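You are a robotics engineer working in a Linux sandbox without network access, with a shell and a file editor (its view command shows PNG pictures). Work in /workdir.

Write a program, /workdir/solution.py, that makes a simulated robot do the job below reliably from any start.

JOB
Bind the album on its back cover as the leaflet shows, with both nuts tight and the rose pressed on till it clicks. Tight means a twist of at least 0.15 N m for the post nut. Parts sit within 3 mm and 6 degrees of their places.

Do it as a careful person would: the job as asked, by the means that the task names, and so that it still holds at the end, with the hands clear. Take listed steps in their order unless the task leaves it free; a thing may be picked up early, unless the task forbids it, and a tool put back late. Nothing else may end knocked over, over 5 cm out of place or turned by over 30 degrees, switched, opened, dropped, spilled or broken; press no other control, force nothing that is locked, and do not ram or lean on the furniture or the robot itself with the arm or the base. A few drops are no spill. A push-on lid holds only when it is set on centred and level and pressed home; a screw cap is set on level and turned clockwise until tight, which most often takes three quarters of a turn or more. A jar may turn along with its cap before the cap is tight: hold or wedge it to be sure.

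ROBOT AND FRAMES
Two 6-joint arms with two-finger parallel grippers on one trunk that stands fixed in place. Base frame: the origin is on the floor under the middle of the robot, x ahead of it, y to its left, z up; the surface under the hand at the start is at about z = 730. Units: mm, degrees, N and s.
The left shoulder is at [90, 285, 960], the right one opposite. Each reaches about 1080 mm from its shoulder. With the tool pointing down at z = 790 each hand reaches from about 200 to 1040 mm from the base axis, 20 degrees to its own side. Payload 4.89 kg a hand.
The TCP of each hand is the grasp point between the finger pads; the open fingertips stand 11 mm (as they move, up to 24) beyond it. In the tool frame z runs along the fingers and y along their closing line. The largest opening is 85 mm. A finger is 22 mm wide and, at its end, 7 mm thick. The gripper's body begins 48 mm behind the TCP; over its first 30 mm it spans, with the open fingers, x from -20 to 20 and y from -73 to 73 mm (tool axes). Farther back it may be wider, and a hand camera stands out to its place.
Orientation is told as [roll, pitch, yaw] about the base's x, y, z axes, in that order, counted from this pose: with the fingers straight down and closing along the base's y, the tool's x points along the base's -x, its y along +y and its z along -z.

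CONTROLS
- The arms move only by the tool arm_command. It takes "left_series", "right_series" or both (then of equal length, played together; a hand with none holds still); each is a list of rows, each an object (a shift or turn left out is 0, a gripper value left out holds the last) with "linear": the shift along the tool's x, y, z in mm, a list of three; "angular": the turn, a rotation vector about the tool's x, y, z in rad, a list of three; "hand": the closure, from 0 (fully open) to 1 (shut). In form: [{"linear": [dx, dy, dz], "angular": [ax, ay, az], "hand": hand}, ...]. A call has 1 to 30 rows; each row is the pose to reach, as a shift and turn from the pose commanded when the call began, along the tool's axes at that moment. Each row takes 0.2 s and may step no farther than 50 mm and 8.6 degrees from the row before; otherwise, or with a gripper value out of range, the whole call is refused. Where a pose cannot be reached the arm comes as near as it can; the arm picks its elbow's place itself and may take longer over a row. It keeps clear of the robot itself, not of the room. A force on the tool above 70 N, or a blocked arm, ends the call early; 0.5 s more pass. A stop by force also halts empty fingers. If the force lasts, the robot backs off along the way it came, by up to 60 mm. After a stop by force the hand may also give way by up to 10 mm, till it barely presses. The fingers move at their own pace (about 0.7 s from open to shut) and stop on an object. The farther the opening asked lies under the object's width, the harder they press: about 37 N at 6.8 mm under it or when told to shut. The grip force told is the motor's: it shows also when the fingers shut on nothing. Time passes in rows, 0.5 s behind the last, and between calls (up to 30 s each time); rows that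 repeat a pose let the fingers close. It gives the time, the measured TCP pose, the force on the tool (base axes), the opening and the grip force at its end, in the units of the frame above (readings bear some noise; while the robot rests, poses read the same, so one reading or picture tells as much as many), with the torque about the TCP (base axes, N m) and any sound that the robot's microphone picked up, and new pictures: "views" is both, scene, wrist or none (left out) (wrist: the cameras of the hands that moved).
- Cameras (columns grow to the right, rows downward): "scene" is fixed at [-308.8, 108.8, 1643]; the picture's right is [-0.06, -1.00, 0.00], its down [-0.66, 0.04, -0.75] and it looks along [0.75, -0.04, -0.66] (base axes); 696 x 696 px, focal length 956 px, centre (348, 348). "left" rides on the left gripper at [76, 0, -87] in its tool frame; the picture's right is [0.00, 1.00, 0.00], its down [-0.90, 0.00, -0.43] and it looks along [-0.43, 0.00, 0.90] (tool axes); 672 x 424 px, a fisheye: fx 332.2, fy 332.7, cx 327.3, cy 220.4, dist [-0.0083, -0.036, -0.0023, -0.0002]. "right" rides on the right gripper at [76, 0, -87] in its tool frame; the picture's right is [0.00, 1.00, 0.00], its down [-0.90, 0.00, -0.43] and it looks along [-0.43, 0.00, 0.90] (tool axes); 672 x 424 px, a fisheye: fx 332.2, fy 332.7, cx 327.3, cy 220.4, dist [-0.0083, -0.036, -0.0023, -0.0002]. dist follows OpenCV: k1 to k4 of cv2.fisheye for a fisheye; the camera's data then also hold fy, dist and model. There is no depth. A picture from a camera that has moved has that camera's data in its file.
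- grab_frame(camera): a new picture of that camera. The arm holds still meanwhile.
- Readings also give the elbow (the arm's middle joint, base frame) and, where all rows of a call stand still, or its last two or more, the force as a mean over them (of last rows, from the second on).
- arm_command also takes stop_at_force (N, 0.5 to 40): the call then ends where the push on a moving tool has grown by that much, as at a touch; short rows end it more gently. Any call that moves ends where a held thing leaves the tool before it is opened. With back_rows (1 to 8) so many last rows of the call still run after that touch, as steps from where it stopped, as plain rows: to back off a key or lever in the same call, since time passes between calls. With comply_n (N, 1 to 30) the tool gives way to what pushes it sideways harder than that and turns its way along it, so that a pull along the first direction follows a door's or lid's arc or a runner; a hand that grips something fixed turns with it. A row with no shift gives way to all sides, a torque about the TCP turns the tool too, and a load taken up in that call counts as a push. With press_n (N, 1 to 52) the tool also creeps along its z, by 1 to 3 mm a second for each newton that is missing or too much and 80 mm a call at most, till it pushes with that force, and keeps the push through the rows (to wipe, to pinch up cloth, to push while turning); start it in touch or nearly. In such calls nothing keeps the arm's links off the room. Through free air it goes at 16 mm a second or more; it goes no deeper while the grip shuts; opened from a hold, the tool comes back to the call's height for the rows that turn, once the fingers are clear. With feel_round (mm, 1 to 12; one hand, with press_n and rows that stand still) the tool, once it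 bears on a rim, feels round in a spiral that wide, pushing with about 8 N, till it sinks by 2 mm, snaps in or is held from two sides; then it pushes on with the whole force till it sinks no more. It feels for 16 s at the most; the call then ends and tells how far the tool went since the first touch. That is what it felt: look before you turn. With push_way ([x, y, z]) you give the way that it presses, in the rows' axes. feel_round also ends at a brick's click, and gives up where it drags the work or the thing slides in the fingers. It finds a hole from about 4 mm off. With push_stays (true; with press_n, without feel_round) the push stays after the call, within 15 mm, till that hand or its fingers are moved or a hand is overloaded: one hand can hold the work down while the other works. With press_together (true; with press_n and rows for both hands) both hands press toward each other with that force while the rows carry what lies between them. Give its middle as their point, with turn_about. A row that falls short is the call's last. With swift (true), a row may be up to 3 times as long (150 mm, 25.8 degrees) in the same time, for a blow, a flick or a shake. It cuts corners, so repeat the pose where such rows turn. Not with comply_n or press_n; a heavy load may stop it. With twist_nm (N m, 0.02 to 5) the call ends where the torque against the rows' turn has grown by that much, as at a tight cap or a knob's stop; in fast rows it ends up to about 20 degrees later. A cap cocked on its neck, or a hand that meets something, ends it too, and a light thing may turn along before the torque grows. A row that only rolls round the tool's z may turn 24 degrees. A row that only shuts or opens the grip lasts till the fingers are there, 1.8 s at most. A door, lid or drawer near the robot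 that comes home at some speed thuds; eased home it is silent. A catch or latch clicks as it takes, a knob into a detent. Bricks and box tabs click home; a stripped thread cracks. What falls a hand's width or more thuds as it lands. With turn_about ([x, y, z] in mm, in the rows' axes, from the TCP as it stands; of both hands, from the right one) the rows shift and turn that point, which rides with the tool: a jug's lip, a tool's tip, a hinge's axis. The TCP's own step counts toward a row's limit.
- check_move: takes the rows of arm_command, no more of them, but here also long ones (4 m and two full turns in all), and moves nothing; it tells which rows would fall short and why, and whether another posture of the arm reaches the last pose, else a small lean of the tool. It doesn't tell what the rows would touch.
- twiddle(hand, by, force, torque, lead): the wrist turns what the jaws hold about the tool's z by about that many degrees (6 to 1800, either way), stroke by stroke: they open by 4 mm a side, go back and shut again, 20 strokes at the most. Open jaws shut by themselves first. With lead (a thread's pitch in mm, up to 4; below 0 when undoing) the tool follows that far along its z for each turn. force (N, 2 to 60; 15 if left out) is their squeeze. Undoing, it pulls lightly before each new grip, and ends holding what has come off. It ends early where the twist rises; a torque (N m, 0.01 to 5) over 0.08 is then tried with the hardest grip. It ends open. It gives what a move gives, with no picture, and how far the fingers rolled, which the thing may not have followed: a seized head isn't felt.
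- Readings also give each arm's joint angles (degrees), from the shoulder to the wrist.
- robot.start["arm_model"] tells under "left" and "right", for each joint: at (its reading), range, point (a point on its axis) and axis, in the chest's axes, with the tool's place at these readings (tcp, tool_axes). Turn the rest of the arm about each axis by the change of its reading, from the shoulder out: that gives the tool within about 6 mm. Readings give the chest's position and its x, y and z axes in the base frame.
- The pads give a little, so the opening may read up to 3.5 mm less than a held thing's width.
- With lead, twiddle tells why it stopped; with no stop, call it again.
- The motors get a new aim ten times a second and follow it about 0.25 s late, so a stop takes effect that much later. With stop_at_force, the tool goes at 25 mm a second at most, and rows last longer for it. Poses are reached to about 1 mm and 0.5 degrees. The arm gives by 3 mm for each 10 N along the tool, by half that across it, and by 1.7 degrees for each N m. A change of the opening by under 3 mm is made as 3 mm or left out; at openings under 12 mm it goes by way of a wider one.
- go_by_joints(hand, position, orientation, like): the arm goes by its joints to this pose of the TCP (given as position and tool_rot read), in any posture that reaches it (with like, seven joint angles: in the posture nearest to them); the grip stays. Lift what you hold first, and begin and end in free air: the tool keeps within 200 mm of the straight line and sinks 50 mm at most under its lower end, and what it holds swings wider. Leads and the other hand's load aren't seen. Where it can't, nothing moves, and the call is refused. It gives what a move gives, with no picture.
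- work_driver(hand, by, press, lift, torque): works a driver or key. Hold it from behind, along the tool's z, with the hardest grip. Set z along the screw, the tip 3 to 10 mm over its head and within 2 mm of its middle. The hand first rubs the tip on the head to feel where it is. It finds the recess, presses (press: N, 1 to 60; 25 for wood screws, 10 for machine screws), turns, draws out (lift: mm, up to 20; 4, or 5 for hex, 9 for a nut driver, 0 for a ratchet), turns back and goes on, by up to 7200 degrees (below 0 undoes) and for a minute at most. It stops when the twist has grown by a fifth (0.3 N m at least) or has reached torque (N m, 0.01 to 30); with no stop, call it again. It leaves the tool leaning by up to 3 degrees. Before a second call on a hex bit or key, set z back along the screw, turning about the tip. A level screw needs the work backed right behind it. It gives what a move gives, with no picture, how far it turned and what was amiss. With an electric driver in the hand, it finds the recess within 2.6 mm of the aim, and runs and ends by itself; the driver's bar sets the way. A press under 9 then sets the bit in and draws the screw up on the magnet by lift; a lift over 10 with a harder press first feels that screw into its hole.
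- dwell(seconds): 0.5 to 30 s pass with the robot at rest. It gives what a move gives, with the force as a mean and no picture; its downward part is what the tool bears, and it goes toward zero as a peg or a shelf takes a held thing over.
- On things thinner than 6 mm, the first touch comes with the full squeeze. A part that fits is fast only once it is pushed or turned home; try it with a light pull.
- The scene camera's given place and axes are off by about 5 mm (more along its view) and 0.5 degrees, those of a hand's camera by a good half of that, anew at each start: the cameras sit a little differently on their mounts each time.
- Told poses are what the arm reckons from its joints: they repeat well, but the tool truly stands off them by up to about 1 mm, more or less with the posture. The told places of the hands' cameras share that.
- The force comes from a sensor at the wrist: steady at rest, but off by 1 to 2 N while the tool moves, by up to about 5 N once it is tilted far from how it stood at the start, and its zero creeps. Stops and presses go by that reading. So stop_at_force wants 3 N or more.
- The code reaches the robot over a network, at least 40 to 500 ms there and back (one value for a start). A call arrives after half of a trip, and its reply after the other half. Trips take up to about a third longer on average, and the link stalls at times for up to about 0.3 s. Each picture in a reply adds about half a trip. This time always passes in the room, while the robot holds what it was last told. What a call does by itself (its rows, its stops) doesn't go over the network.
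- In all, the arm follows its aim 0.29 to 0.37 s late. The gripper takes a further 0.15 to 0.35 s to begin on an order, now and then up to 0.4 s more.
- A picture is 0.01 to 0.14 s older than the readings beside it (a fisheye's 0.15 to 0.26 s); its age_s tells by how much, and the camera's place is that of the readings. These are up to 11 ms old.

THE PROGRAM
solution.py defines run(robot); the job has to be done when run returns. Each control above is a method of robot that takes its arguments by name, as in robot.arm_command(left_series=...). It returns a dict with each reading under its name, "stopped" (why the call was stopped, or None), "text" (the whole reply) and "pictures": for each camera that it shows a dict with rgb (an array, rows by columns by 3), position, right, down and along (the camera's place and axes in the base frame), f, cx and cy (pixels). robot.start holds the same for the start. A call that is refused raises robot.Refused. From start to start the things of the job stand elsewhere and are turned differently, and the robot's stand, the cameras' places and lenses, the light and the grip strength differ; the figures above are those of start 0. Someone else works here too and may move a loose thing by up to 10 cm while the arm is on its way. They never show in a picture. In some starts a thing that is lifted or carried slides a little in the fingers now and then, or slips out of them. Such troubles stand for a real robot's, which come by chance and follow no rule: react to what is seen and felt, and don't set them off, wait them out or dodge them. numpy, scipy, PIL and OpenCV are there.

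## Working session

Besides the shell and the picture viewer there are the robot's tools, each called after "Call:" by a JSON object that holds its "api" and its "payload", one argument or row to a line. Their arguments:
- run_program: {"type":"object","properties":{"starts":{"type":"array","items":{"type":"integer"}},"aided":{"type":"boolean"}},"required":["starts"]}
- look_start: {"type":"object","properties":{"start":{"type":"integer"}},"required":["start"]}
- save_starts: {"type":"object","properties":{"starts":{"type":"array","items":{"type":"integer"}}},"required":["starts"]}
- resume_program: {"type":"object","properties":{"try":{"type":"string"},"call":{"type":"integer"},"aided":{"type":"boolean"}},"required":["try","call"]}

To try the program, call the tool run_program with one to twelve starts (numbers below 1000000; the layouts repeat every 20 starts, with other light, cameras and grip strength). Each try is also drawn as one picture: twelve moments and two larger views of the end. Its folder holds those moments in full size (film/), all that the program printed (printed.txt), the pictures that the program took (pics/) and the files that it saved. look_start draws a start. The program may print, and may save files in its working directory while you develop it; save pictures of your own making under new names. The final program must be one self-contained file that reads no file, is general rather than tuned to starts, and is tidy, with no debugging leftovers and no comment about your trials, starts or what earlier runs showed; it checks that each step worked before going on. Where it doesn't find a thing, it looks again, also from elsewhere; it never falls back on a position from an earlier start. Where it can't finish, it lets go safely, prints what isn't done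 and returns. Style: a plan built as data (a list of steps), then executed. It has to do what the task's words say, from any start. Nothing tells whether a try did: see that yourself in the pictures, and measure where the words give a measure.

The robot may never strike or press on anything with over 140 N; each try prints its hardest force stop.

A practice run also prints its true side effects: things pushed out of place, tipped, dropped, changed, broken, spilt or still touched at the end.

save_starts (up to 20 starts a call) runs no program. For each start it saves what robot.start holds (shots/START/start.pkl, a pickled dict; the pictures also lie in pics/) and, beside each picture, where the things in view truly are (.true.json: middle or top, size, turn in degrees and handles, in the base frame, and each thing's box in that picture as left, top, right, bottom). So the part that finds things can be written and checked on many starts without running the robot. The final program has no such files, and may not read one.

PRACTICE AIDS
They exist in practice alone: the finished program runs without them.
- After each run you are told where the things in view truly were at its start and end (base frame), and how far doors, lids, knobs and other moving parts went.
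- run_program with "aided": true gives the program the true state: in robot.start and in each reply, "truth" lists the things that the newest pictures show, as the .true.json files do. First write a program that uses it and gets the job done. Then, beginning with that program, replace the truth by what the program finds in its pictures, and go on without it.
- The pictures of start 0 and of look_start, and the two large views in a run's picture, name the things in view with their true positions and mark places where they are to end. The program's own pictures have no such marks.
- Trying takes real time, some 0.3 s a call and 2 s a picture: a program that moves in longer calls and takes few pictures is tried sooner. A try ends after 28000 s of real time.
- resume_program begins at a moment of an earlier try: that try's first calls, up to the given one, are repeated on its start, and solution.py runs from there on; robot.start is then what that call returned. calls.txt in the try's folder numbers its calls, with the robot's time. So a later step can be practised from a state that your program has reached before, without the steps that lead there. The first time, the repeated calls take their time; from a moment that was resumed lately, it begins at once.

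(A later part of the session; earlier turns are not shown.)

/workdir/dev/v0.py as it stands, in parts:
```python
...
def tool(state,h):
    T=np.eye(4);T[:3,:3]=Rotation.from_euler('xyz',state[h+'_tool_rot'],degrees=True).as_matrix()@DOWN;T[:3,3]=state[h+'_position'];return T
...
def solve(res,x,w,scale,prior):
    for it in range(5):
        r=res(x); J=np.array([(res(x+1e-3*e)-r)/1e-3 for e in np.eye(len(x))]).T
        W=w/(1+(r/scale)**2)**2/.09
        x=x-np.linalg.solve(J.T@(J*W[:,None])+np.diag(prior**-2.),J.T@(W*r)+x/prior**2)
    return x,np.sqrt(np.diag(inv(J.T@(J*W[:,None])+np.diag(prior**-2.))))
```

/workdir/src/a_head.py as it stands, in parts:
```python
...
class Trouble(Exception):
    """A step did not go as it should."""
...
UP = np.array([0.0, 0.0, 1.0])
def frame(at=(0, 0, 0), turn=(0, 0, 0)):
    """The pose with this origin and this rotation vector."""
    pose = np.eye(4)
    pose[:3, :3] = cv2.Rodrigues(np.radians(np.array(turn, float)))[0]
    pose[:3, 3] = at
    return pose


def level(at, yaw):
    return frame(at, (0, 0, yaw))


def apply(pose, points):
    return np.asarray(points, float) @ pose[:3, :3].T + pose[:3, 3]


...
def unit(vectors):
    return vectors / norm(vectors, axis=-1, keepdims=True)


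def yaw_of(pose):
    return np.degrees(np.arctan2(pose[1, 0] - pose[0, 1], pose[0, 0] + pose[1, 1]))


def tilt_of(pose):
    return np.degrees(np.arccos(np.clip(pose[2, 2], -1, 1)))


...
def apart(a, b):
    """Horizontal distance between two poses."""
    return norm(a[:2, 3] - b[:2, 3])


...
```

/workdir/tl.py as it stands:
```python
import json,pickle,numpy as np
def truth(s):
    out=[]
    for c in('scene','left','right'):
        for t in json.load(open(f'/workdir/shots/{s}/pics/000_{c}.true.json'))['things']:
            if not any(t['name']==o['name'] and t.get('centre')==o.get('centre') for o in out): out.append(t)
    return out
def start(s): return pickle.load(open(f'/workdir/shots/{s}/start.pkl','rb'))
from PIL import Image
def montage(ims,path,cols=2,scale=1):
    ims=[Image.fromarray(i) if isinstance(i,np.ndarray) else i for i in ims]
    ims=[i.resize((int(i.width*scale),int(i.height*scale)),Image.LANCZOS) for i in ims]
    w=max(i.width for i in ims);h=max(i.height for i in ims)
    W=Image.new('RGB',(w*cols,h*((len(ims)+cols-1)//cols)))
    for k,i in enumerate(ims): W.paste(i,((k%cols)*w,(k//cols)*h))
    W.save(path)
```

View /workdir/v/a.png

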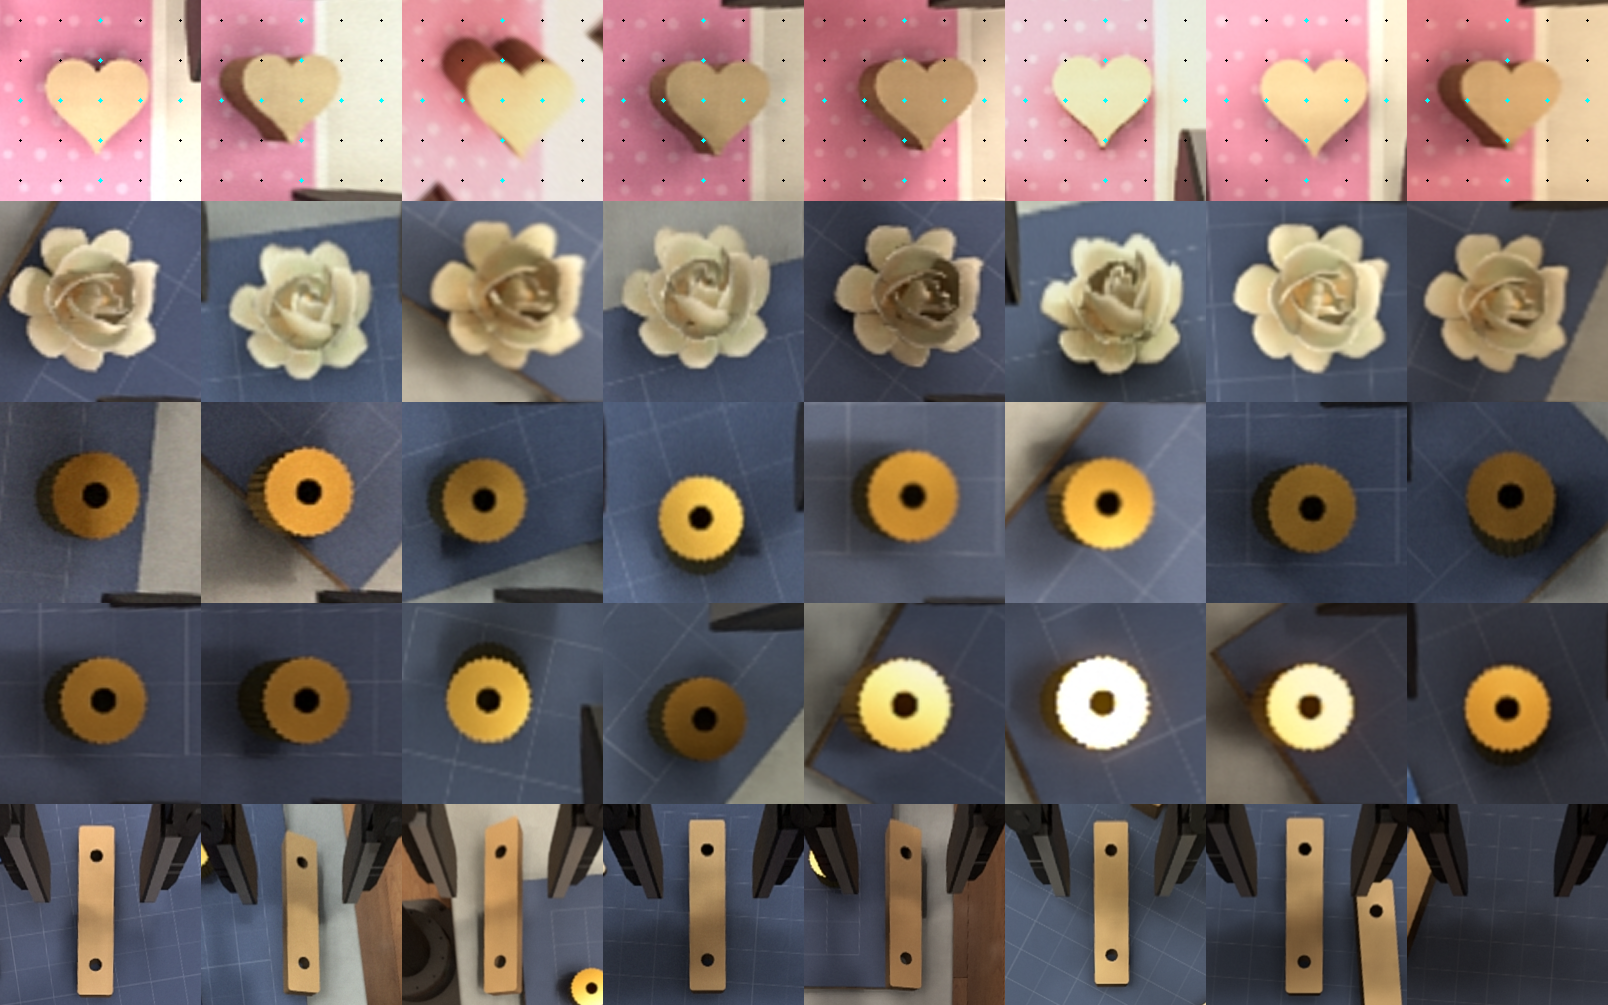

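```bash
cd /workdir; cat > src/b_kit.py <<'E'

# ---------------------------------------------------------------- the kit

MAT_TOP = 736.0
MAT = (np.array([0.0, -30.0]), np.array([360.0, 160.0]))    # middle, half size (album's frame)
POSTS = np.array([[-57.0, 31.0, 0.0], [-57.0, -31.0, 0.0]])
POST_HEIGHT = 60.0
STUD = np.array([46.0, 26.0, 0.0])

# Mixes of red, green and blue that fall where an edge is crossed outward.
WARM = (1.0, 0.0, -0.4)
LIGHT = (0.45, 0.45, 0.45)

Outline = namedtuple("Outline", "points normals mixes groups")


def outline(*edges):
    rows = [row + (group,) for group, edge in enumerate(edges) for row in edge]
    return Outline(*(np.array(column) for column in zip(*rows)))


def line(start, end, mix, step=3):
    """Samples of a straight edge whose outside lies to the right."""
    start, run = np.array(start + (0,), float), np.subtract(end + (0,), start + (0,))
    count = int(norm(run) / step)
    return [(start + run * (k + 0.5) / count, np.cross(unit(run), UP), mix) for k in range(count)]


def arc(middle, radius, mix, angles=range(0, 360, 18)):
    """Samples of a round edge; a negative radius makes it a hole."""
    ways = [level((0, 0, 0), angle)[:3, 0] for angle in angles]
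    return [(middle + radius * way, way, mix) for way in ways]


def sheet_outline(tint, photo):
    edges = [line((-38, -48), (64, -48), tint), line((68, -44), (68, 44), tint),
             line((64, 48), (-38, 48), tint), line((-40, -46), (-40, 46), LIGHT),
             line((-42, 48), (-64, 48), WARM) + line((-68, 44), (-68, -44), WARM)
             + line((-64, -48), (-42, -48), WARM)]
    edges += [arc(post, -3.5, WARM) for post in POSTS]
    if photo:
        edges.append(line((18, -35), (60, -35), LIGHT) + line((62, -33), (62, 33), LIGHT)
                     + line((60, 35), (18, 35), LIGHT))
    return outline(*edges)


BROWN = (1.0, 0.0, -1.0)
BACK_COVER = outline(line((-38, -48), (48, -48), BROWN), line((68, -28), (68, 28), BROWN),
                     line((48, 48), (-38, 48), BROWN), line((-68, 28), (-68, -28), WARM),
                     line((-40, -46), (-40, 46), LIGHT))
SPACER = outline(line((10, -45), (10, 45), WARM), line((8, 48), (-8, 48), WARM, 2),
                 line((-10, 45), (-10, -45), WARM), line((-8, -48), (8, -48), WARM, 2),
                 arc((0, 31, 0), -3.5, WARM), arc((0, -31, 0), -3.5, WARM))
NUT = outline(arc((0, 0, 0), 10.7, WARM, range(0, 360, 10)), arc((0, 0, 0), -3.1, WARM))
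ROSE = outline(arc((0, 0, 0), 16.5, WARM, range(0, 360, 8)))


@dataclass(frozen=True, eq=False)
class Kind:
    """What is known about one kind of part."""
    name: str
    outline: Outline
    half: tuple         # half of its length and width
    depth: float        # from its frame down to its underside
    height: float       # from its underside to its highest point
    grip: tuple         # where the fingertips go
    widths: dict        # the grip's width for each turn of the hand about that point
    fitting: tuple      # the turns in which it can be put on the album
    repeat: int = 360   # the turn after which it looks the same


def page(name, tint, widths):
    return Kind(name, sheet_outline(tint, True), (68, 48), 2, 11, (2, 0, 1.2), widths, (0, 15, -15))


ANY_TURN = tuple(range(-165, 181, 15))
KINDS = {kind.name: kind for kind in (
    page("green page", (-0.5, 1.0, -0.5), dict.fromkeys(range(-150, 181, 30), 26)),
    page("yellow page", (0.5, 0.5, -0.8), dict.fromkeys(ANY_TURN, 26)),
    page("pink page", (1.0, -0.6, 0.0), {0: 24, 180: 24, 90: 26, -90: 26}),
    page("blue page", (-0.7, 0.0, 1.0), dict.fromkeys(ANY_TURN, 24)),
    Kind("front cover", sheet_outline((1.0, -0.6, -0.5), False), (68, 48), 3, 12, (6, -8, 1.2),
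         {0: 20, 180: 20, 90: 44, -90: 44}, (0,)),
    Kind("spacer", SPACER, (10, 48), 9, 9, (0, 0, -7.5), {90: 20, -90: 20}, (90, -90), 180),
    Kind("nut", NUT, (11, 11), 12, 12, (0, 0, -9.5), dict.fromkeys(ANY_TURN, 22), ANY_TURN, 1),
    Kind("rose", ROSE, (18, 18), 9, 18, (0, 0, -7), dict.fromkeys(ANY_TURN, 32), ANY_TURN, 1),
)}

E
cat > src/c_vision.py <<'E'

# ---------------------------------------------------------------- seeing

def told_pose(picture):
    axes = np.column_stack([picture["right"], picture["down"], picture["along"]])
    return frame(picture["position"], Rotation.from_matrix(axes).as_rotvec(degrees=True))


def finger_hulls(width):
    """Corner points, in the tool's frame, of convex bodies that enclose the fingers."""
    pad = width / 2
    tip = np.sqrt(57.2 ** 2 - (pad - 6) ** 2) - 33
    bodies = [[(12, pad - 0.5, pad + 9, tip + 1), (14, pad - 0.5, pad + 19, tip - 40)],
              [(20, pad - 2, pad + 32, tip - 36), (20, min(pad, 10), 73, -70)]]
    return [np.array([(x, side * y, z) for half, inner, outer, z in body
                      for x in (-half, half) for y in (inner, outer)])
            for body in bodies for side in (-1, 1)]


class View:
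    """A picture, the pose of its camera and a mask of where it shows the room."""

    def __init__(self, picture, tool=None, mount=None, width=None):
        self.picture, self.tool = picture, tool
        self.rgb = picture["rgb"].astype(np.float32)
        self.pose = told_pose(picture) if tool is None else tool @ mount
        self.clear = np.zeros(self.rgb.shape[:2], np.uint8)
        self.clear[3:-3, 3:-3] = 1
        if tool is not None:
            rows, columns = np.indices(self.clear.shape)
            self.clear[np.hypot(columns - picture["cx"], rows - picture["cy"]) > 0.96 * picture["f"]] = 0
            for hull in finger_hulls(width):
                corners = self.project(apply(tool, hull)).round().astype(np.int32)
                cv2.fillConvexPoly(self.clear, cv2.convexHull(corners), 0)

    def project(self, points, pose=None):
        pose, lens = self.pose if pose is None else pose, self.picture
        local = (points - pose[:3, 3]) @ pose[:3, :3]
        if lens.get("model") == "fisheye":
            radius = np.maximum(norm(local[..., :2], axis=-1), 1e-9)
            angle = np.arctan2(radius, local[..., 2])
            scale = angle * np.polyval([*lens["dist"][::-1], 1], np.minimum(angle, 1.2) ** 2) / radius
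        else:
            scale = 1 / np.maximum(local[..., 2], 1)
        focal = lens["f"], lens.get("fy", lens["f"])
        return local[..., :2] * scale[..., None] * focal + (lens["cx"], lens["cy"])

    def colours(self, pixels):
        return cv2.remap(self.rgb, pixels.astype(np.float32), None, cv2.INTER_CUBIC)

    def shows(self, pixels):
        spot = np.clip(pixels.round(), 0, np.array(self.clear.shape[::-1]) - 1).astype(int)
        return self.clear[spot[..., 1], spot[..., 0]] > 0


def slopes(views, plane, half, cell):
    """The colour gradient, as x + iy, on a grid in a plane; steep views count the most."""
    steps = [np.arange(-int(h / cell), int(h / cell) + 1) * cell for h in half]
    x, y = np.meshgrid(*steps)
    points = apply(plane, np.dstack([x, y, 0 * x]))
    total, weights = 0, 1e-9
    for view in views:
        pixels = view.project(points)
        image = cv2.GaussianBlur(view.colours(pixels), (0, 0), 0.7)
        steepness = np.maximum(unit(view.pose[:3, 3] - points) @ plane[:3, 2], 0)
        weight = (ndimage.binary_erosion(view.shows(pixels), iterations=2) * steepness ** 12)[..., None]
        total = total + weight * (np.gradient(image, axis=1) + 1j * np.gradient(image, axis=0))
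        weights = weights + weight
    return total / weights


def search(shape, views, plane, reach, turns, count):
    """The poses in a plane, within reach of its origin, where an outline matches best."""
    size = norm(shape.points[:, :2], axis=1).max()
    cell = 1 + size / 45
    gradient = slopes(views, plane, np.add(reach, size + 3 * cell), cell)
    rows, columns = gradient.shape[:2]
    padded = fft.next_fast_len(rows), fft.next_fast_len(columns)
    mixes, mix_of = np.unique(shape.mixes, axis=0, return_inverse=True)
    fields = np.moveaxis(gradient @ mixes.T, 2, 0)
    spectra = fft.fft2((-fields / (abs(fields) + 6)).astype(np.complex64), padded)
    best, best_turn = np.zeros((rows, columns)), np.zeros((rows, columns))
    for turn in np.arange(*turns, np.degrees(2 * cell / size)):
        turned = level((0, 0, 0), turn)
        spots = (apply(turned, shape.points) / cell).round().astype(int)
        stencil = np.zeros(spectra.shape, np.complex64)
        np.add.at(stencil, (mix_of.ravel(), spots[:, 1], spots[:, 0]),
                  apply(turned, shape.normals) @ (1, 1j, 0))
        score = fft.ifft2((spectra * fft.fft2(stencil).conj()).sum(0)).real[:rows, :columns]
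        best_turn[score > best] = turn
        best = np.maximum(best, score)
    y, x = (np.indices(best.shape) - np.array([rows // 2, columns // 2])[:, None, None]) * cell
    best[(abs(x) > reach[0]) | (abs(y) > reach[1])] = 0
    peaks = (best == ndimage.maximum_filter(best, 7)) & (best > 0.12 * len(shape.points))
    ranked = sorted(zip(-best[peaks], x[peaks], y[peaks], best_turn[peaks]))
    return [plane @ level((px, py, 0), turn) for _, px, py, turn in ranked[:count]]


Edges = namedtuple("Edges", "pixels normals weights brighter shown")


def find_edges(shape, view, pose, reach):
    """Looks across each sample of an outline for its edge, up to reach pixels away."""
    pixels = view.project(apply(pose, shape.points))
    along = unit(view.project(apply(pose, shape.points + 0.1 * np.cross(UP, shape.normals))) - pixels)
    outward = view.project(apply(pose, shape.points + 0.1 * shape.normals)) - pixels
    normals = unit(outward - along * (outward * along).sum(1, keepdims=True))
    offsets = np.arange(-reach - 1.5, reach + 1.6, 0.5)
    across = pixels[:, None] + normals[:, None] * offsets[:, None]
    colours = sum(view.colours(across + side * along[:, None]) for side in (-1, 0, 1)) / 3
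    drops = (colours[:, :-4] + colours[:, 1:-3] - colours[:, 3:-1] - colours[:, 4:]) / 3
    fall = (drops * shape.mixes[:, None]).sum(2)
    before, here, after = fall[:, :-2], fall[:, 1:-1], fall[:, 2:]
    offsets = offsets[3:-3]
    strength = here * (here >= before) * (here > after) * view.shows(across[:, 3:-3])
    best = np.arange(len(pixels)), np.argmax(strength * np.exp(-0.5 * (offsets / reach) ** 2), 1)
    bend = np.minimum((before - 2 * here + after)[best], -1e-6)
    offset = offsets[best[1]] + np.clip(0.25 * (before - after)[best] / bend, -0.5, 0.5)
    shown = view.shows(pixels)
    return Edges(pixels + normals * offset[:, None], normals,
                 shown * np.clip((strength[best] - 3) / 10, 0, 1),
                 np.tanh(drops[:, 1:-1][best].mean(1) / 20), shown)


def misfit(edges, pixels, glare):
    """How far, in pixels, the edges lie from the outline; glare widens what is bright."""
    return ((pixels - edges.pixels) * edges.normals).sum(1) + glare * edges.brighter


def adjust(residuals, values, slack, weights, tolerance):
    """Robust least squares; slack is the spread expected of each value."""
    for _ in range(4):
        errors = residuals(values)
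        slope = np.array([(residuals(values + step) - errors) * 1e3
                          for step in 1e-3 * np.eye(len(values))])
        trusted = slope * 5 * weights / (1 + (errors / tolerance) ** 2) ** 2
        values = values - np.linalg.solve(trusted @ slope.T + np.diag(slack ** -2.0),
                                          trusted @ errors + values / slack ** 2)
    return values


Sighting = namedtuple("Sighting", "pose support")
SURE = 0.6      # the support from which a sighting is believed


def support_of(shape, edges, errors):
    """The share of an outline that the pictures bear out; a missing side counts heavily."""
    shown = np.array([e.shown for e in edges])
    borne = (np.array([e.weights for e in edges]) > 0.1) & (abs(errors).reshape(shown.shape) < 1.1)
    if shown.any(0).mean() < 0.4:
        return 0.0
    seen, hits = (np.bincount(shape.groups, mask.sum(0)) for mask in (shown, borne))
    return min(hits.sum() / seen.sum(), 0.45 + min(hits[seen > 15] / seen[seen > 15], default=1))


def fit(shape, views, guess, lift, lean, reaches=(8, 4, 2, 2)):
    """Fits an outline's pose to the pictures; its height and tilt may be off by lift and lean."""
    values = np.zeros(7)
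    for reach in reaches:
        edges = [find_edges(shape, view, guess @ frame(values[:3], values[3:6]), reach)
                 for view in views]

        def residuals(v):
            points = apply(guess @ frame(v[:3], v[3:6]), shape.points)
            return np.concatenate([misfit(e, view.project(points), v[6])
                                   for e, view in zip(edges, views)])

        weights = np.concatenate([e.weights for e in edges]) * (2 / reach) ** 2
        values = adjust(residuals, values, np.array([9, 9, lift, lean, lean, 5, 0.1]), weights, reach / 2)
    return Sighting(guess @ frame(values[:3], values[3:6]), support_of(shape, edges, residuals(values)))


def calibrate(views, mount, album):
    """Fits a hand camera's mount and the back cover's pose to views from several sides."""
    values = np.zeros(10)
    slack = np.array([3, 3, 3, 1, 1, 1, 10, 10, 5, 0.3])
    for reach in (12, 6, 3, 2):
        for view in views:
            view.pose = view.tool @ mount @ frame(values[:3], values[3:6])
        edges = [find_edges(BACK_COVER, view, album @ level((*values[6:8], 0), values[8]), reach)
                 for view in views]

        def residuals(v):
            points = apply(album @ level((*v[6:8], 0), v[8]), BACK_COVER.points)
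            camera = mount @ frame(v[:3], v[3:6])
            return np.concatenate([misfit(e, view.project(points, view.tool @ camera), v[9])
                                   for e, view in zip(edges, views)])

        values = adjust(residuals, values, slack, np.concatenate([e.weights for e in edges]), reach / 2)
    if support_of(BACK_COVER, edges, residuals(values)) < SURE:
        raise Trouble("the views of the back cover do not agree")
    return mount @ frame(values[:3], values[3:6]), album @ level((*values[6:8], 0), values[8])

E
cat > dev/t2.py <<'E'
import sys,time; sys.path[:0]=['.','dev']
from tl import *
exec(''.join(open(f'src/{n}.py').read() for n in('a_head','b_kit','c_vision','d_arm')))
np.set_printoptions(precision=1,suppress=True,linewidth=200)
ims=[]
for s in (20,22,23,24,25,39,32,35):
    D=pickle.load(open(f'runs/005_start{s}/log.pkl','rb'));T=D['truth']
    b=[t for t in T if 'back' in t['name']][0];B=level([*b['centre'][:2],739],b['yaw'])
    t0=time.time()
    sv=View(D['log'][0]['pic'])
    C=search(BACK_COVER,[sv],frame((600,0,739)),(500,1000),(0,360),4)
    print(s,'scene',[(round(apart(c,B)),round(yaw_of(inv(B)@c)),round(fit(BACK_COVER,[sv],c,.01,.01,(3,2)).support,2)) for c in C],'%.1fs'%(time.time()-t0))
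    V=[View(l['pic'],l['tool'],l['mount'],l['width']) for l in D['log'] if l['tag']=='survey']
    M,A=calibrate(V,D['log'][1]['mount'],B)
    for v in V: v.pose=v.tool@M
    for k in KINDS.values():
        t0=time.time();n=dict(spacer=4,nut=2).get(k.name,1)
        C=search(k.outline,V,A@frame((0,-30,k.depth-3)),(430,250),(0,k.repeat),n+3);o=[]
        tt=[t for t in T if k.name.split()[0] in t['name'] and 'shirt' not in t['name']]
        for c in C:
            near=sorted(V,key=lambda v:apart(v.pose,c))[:2]
            f=fit(k.outline,near,c,3,10 if k.name=='spacer' else .1,(4,3,2,2))
            d=min(norm((B@inv(A)@f.pose)[:2,3]-t['centre'][:2]) for t in tt)
            o.append('%s%.2f'%('*' if d<6 else '',f.support)+('/T%d'%tilt_of(f.pose) if d<6 and tilt_of(f.pose)>3 else ''))
        print('  ',k.name[:5],*o,end=' |')
    print()
    if s==20:
        for l in D['log'][1:5]+D['log'][6:9:2]:
            v=View(l['pic'],l['tool'],l['mount'],l['width']);im=l['pic']['rgb'].copy();im[...,0][v.clear==0]+=70;ims.append(im)
montage(ims,'v/a.png',2)
E
python3 dev/t2.py | sed 's/np.float64//g'
```

```text
20 scene [(135, 18, (1.0)), (290, -6, (1.0)), (7, -2, (0.98)), (333, -179, (1.0))] 1.0s
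   green *1.00 1.00 0.45 0.45 |   yello *1.00 1.00 1.00 0.50 |   pink  1.00 *1.00 0.48 0.66 |   blue  *1.00 0.41 0.42 0.73 |   front *1.00 1.00 0.97 0.86 |   space *1.00 *1.00 *1.00 *1.00 0.73 0.60 0.91 |   nut *1.00 *1.00 0.56 0.62 0.57 |   rose *0.49 0.36 0.40 0.37 |
22 scene [(151, 2, (0.45)), (29, 2, (0.45)), (272, -2, (0.93)), (263, 2, (0.77))] 0.9s
   green *1.00 1.00 0.45 0.34 |   yello 1.00 *1.00 0.99 0.59 |   pink  1.00 *0.99 0.61 0.58 |   blue  *1.00 0.57 0.25 0.27 |   front *1.00 0.99 0.89 0.85 |   space *1.00 *1.00 0.51 0.78 *0.97/T7 0.45 0.47 |   nut *0.96 0.54 0.58 0.57 0.59 |   rose 0.30 0.41 0.42 0.37 |
23 scene [(128, 2, (1.0)), (8, -2, (0.97)), (288, 2, (1.0)), (270, -6, (1.0))] 0.9s
   green *1.00 0.78 0.45 0.24 |   yello 1.00 *0.73 0.60 0.57 |   pink  0.73 0.60 *0.56 0.45 |   blue  *1.00 0.64 0.42 0.19 |   front *1.00 0.73 0.86 0.45 |   space *0.99 *1.00 *0.99/T4 0.45 0.45 0.45 0.45 |   nut 0.56 0.57 0.53 0.59 0.59 |   rose 0.38 0.36 0.39 0.36 |
24 scene [(130, 2, (1.0)), (4, 2, (1.0)), (323, 98, (1.0)), (308, 2, (1.0))] 0.9s
   green *1.00 1.00 0.45 0.39 |   yello 1.00 *1.00 0.99 0.49 |   pink  *1.00 1.00 0.49 0.51 |   blue  *1.00 0.29 0.33 0.30 |   front 0.99 0.99 0.82 *1.00 |   space *1.00 *1.00 *1.00 0.95 0.90 0.72 0.87 |   nut *0.95 0.57 0.57 0.57 0.57 |   rose 0.29 0.37 0.34 0.39 |
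25 scene [(128, 2, (0.94)), (282, -2, (1.0)), (4, -2, (0.97)), (313, 139, (1.0))] 0.9s
   green *1.00 1.00 0.45 0.45 |   yello *1.00 1.00 1.00 0.48 |   pink  *1.00 1.00 0.48 0.51 |   blue  *1.00 0.45 0.35 0.32 |   front 0.99 1.00 *1.00 0.84 |   space *1.00 *1.00 *1.00 0.89 0.88 0.88 0.86 |   nut 0.59 0.58 0.57 0.58 0.57 |   rose *0.48 0.34 0.40 0.29 |
39 scene [(131, -10, (1.0)), (2, 2, (0.97)), (283, -2, (1.0)), (305, 152, (0.8))] 1.0s
   green *0.88 0.98 0.45 0.43 |   yello 0.90 *0.98 0.64 0.64 |   pink  0.98 *0.92 0.64 0.48 |   blue  *0.75 0.33 0.73 0.27 |   front *0.94 0.95 0.80 0.91 |   space *0.84 *1.00 *0.93 *1.00 0.68 0.45 0.45 |   nut *1.00 0.59 0.51 0.47 0.57 |   rose *0.56 0.33 0.37 0.32 |
32 scene [(137, 2, (0.93)), (8, -2, (0.45)), (307, 70, (1.0)), (313, 2, (1.0))] 1.0s
   green *1.00 1.00 0.45 0.45 |   yello *1.00 1.00 0.99 0.56 |   pink  1.00 *1.00 0.56 0.46 |   blue  *1.00 0.38 0.24 0.29 |   front *1.00 1.00 0.99 0.83 |   space *1.00 *1.00 *1.00 *1.00 0.86 0.84 0.87 |   nut 0.57 0.57 0.49 0.57 0.56 |   rose *0.52 0.34 0.34 0.36 |
35 scene [(149, 74, (1.0)), (275, -2, (1.0)), (9, -2, (0.98)), (275, 2, (1.0))] 1.0s
   green *1.00 1.00 0.45 0.22 |   yello *1.00 0.98 1.00 0.45 |   pink  1.00 *1.00 0.45 0.46 |   blue  *1.00 0.42 0.22 0.28 |   front 1.00 0.97 *0.00 0.83 |   space *1.00 *1.00 *1.00 *0.99 0.57 0.73 0.65 |   nut *0.00 0.59 0.57 0.57 0.59 |   rose 0.40 0.36 0.42 0.43 |
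```

View /workdir/v/a.png

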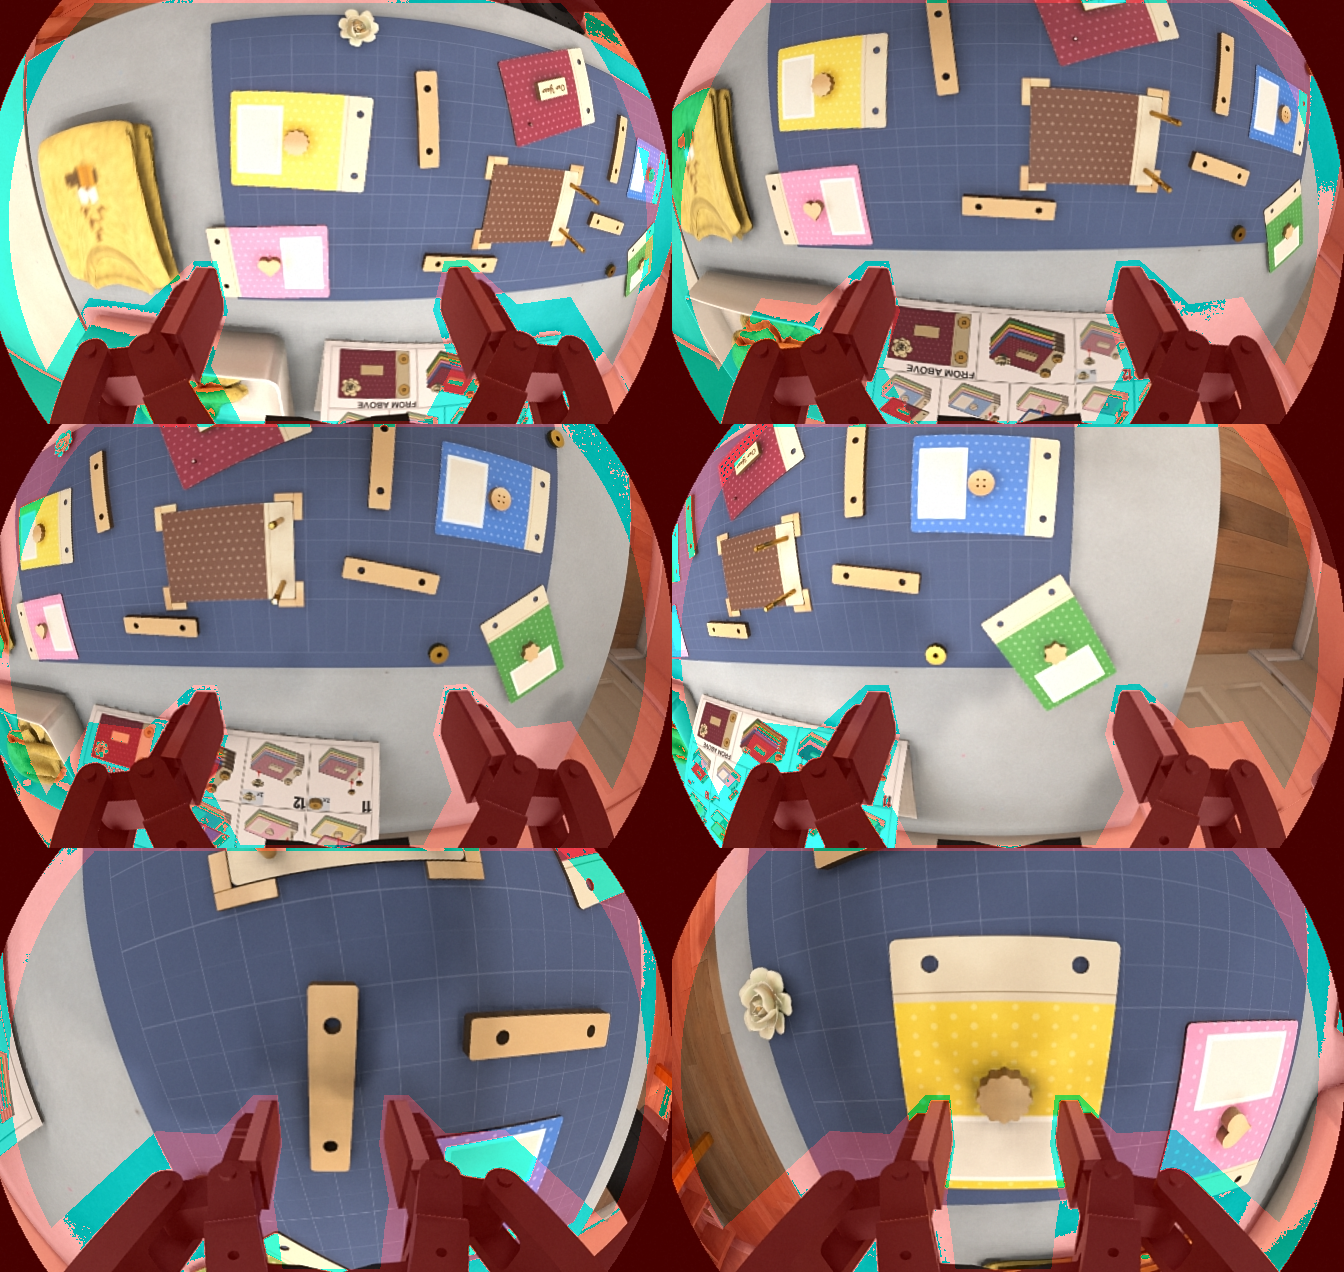

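```bash
cd /workdir; cat > dev/t3.py <<'E'
import sys,time,colorsys; sys.path[:0]=['.','dev']
from tl import *
exec(''.join(open(f'src/{n}.py').read() for n in('a_head','b_kit','c_vision','d_arm')))
np.set_printoptions(precision=2,suppress=True,linewidth=200)
col={}
PAT=np.array([(x,y,0) for x in range(-34,62,4) for y in(-43,-40,40,43)]);SP=np.array([(x,y,0) for x in(-62,-52) for y in range(-20,21,5)])
def stats(v,T):
    for t in T:
        n=t['name']
        if 'page' in n or n in('front cover','back cover'):
            P=level([*t['centre'][:2],738],t['yaw']);o=BACK_COVER if 'back' in n else KINDS[n.replace('album ','')].outline
            if not v.shows(v.project(apply(P,o.points))).all(): continue
            f=fit(o,[v],P,3,.1)
            if f.support<.8: continue
            a,b=[np.median(v.colours(v.project(apply(f.pose,q))[None])[0],0) for q in(PAT,SP)]
            col.setdefault(n,[]).append(np.r_[a/b,(colorsys.rgb_to_hsv(*a)[0]*360+90)%360-90,(colorsys.rgb_to_hsv(*(a/b))[0]*360+90)%360-90,colorsys.rgb_to_hsv(*(a/b))[1]])
for s in range(20):
    for c,p in start(s)['pictures'].items(): stats(View(p),truth(s))
for l in pickle.load(open('runs/002_start0/log.pkl','rb')): stats(View(l['pic']),truth(0))
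R=[];H=[]
for s in (20,22,23,24,25,39,32,35):
    D=pickle.load(open(f'runs/005_start{s}/log.pkl','rb'));T=D['truth']
    L=[l for l in D['log'][1:] if l['side']=='right'];V=[View(l['pic'],l['tool'],l['mount'],l['width']) for l in L]
    for v in V: stats(v,T)
    obs=[];M=L[0]['mount'];seen=set()
    for t in T:
        n=t['name']
        if ('page' in n or n in('front cover','back cover')) and n not in seen:
            seen.add(n)
            P=level([*t['centre'][:2],738+('cover' in n)],t['yaw']);o=BACK_COVER if 'back' in n else KINDS[n.replace('album ','')].outline
            obs+=[(o,P,v) for v in V if v.shows(v.project(apply(P,o.points))).mean()>.8 and apart(v.pose,P)<200]
            if 'back' in n: B=P
    x=np.zeros(6)
    for reach in(12,6,3,3):
        for v in V: v.pose=v.tool@M@frame(x[:3],x[3:])
        E=[find_edges(o,v,P,reach) for o,P,v in obs]
        x=adjust(lambda x:np.concatenate([misfit(e,v.project(apply(P,o.points),v.tool@M@frame(x[:3],x[3:])),0) for e,(o,P,v) in zip(E,obs)]),x,np.array([3,3,3,1,1,1.]),np.concatenate([e.weights for e in E]),reach)
    t=[t for t in T if 'rose' in t['name']][0];P=level([*t['centre'][:2],745],t['yaw'])
    R.append((P,[v for v in V if v.shows(v.project(apply(P,ROSE.points*1.3))).all() and unit(v.pose[:3,3]-P[:3,3])[2]>.72 and v.pose[2,3]<1000]))
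    H+=[(B,v) for v in V[1:3]]
for n,c in col.items(): c=np.array(c);print(n[:6],len(c),np.median(c,0),c.min(0),c.max(0))
ang=np.array([112,62,18,-38,-93,-138,175.]);x=np.r_[np.c_[13.3*np.cos(np.radians(ang)),13.3*np.sin(np.radians(ang)),0*ang,5.5+0*ang].ravel(),np.zeros(16)];x0=x.copy();x=0*x
def model(x): return outline(*[arc(p[:3],p[3],WARM,a+np.arange(-60,61,15)) for p,a in zip((x+x0)[:28].reshape(7,4),ang)])
def poses(x): return [(P@frame((*x[28+2*i:30+2*i],0)),v) for i,(P,vs) in enumerate(R) for v in vs]
for reach in(8,5,3,3,2):
    o=model(x);E=[find_edges(o,v,P,reach) for P,v in poses(x)]
    def res(x):
        o=model(x);return np.concatenate([misfit(e,v.project(apply(P,o.points)),0) for e,(P,v) in zip(E,poses(x))])
    x=adjust(res,x,np.r_[[5.]*28,[.3]*16],np.concatenate([e.weights for e in E]),reach/2)
print(len(E),(x+x0)[:28].reshape(7,4),x[28:],(abs(res(x))<1.1).reshape(len(E),7,-1).mean((0,2)))
ims=[]
for P,v in poses(x)[:16]:
    uv=v.project(apply(P,model(x).points));c=uv.mean(0).astype(int);im=cv2.resize(cv2.getRectSubPix(v.picture['rgb'],(101,101),tuple(map(float,c))),None,fx=2,fy=2)
    for q in uv: cv2.circle(im,tuple(((q-c+50.5)*2).astype(int)),1,(255,0,0),-1)
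    ims.append(im)
montage(ims,'v/a.png',8)
import pickle;pickle.dump([(P,v.picture,v.tool,inv(v.tool)@v.pose) for P,v in poses(x)],open('dev/rose.pkl','wb'))
E
python3 dev/t3.py
```

```text
green  86 [  0.44   0.75   0.49 104.73 127.9    0.42] [  0.36   0.64   0.39  96.9  100.18   0.33] [  0.68   0.98   0.61 113.75 140.03   0.48]
blue a 61 [  0.4    0.64   1.12 215.26 220.62   0.65] [  0.3    0.56   1.   205.53 205.25   0.36] [  0.64   0.84   1.37 218.62 223.47   0.73]
front  60 [  0.72   0.32   0.44  -4.68 -18.19   0.55] [  0.61   0.24   0.36  -8.56 -25.4    0.46] [ 1.    0.54  0.57  0.3  -4.09  0.61]
back c 90 [ 0.59  0.44  0.4  21.46 11.55  0.33] [ 0.49  0.36  0.32 17.68  1.62  0.21] [ 0.91  0.66  0.52 24.56 24.18  0.51]
yellow 69 [ 1.    1.01  0.63 56.3  59.93  0.37] [ 0.98  0.98  0.38 44.08 53.75  0.09] [ 1.26  1.23  0.91 65.5  66.23  0.65]
pink a 62 [  1.     0.78   1.02 -17.05 -63.79   0.25] [  0.98   0.71   0.98 -50.13 -81.32   0.09] [  1.21   0.92   1.16  -3.33 -48.17   0.31]
27 [[ -5.41  11.82   1.63   6.48]
 [  6.02  12.86   2.45   4.65]
 [ 10.83   5.2    1.42   6.38]
 [  9.63  -7.67   2.27   6.03]
 [ -0.82 -12.19   2.57   4.95]
 [ -8.16  -7.22   1.63   6.68]
 [-13.74   1.74   1.59   5.71]] [-0.53 -0.94 -0.46 -0.19 -0.02  0.23  0.17 -0.37 -0.07 -0.18  0.36  0.2   0.51  1.08  0.02  0.2 ] [0.78 0.88 0.61 0.85 0.84 0.9  0.91]
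```

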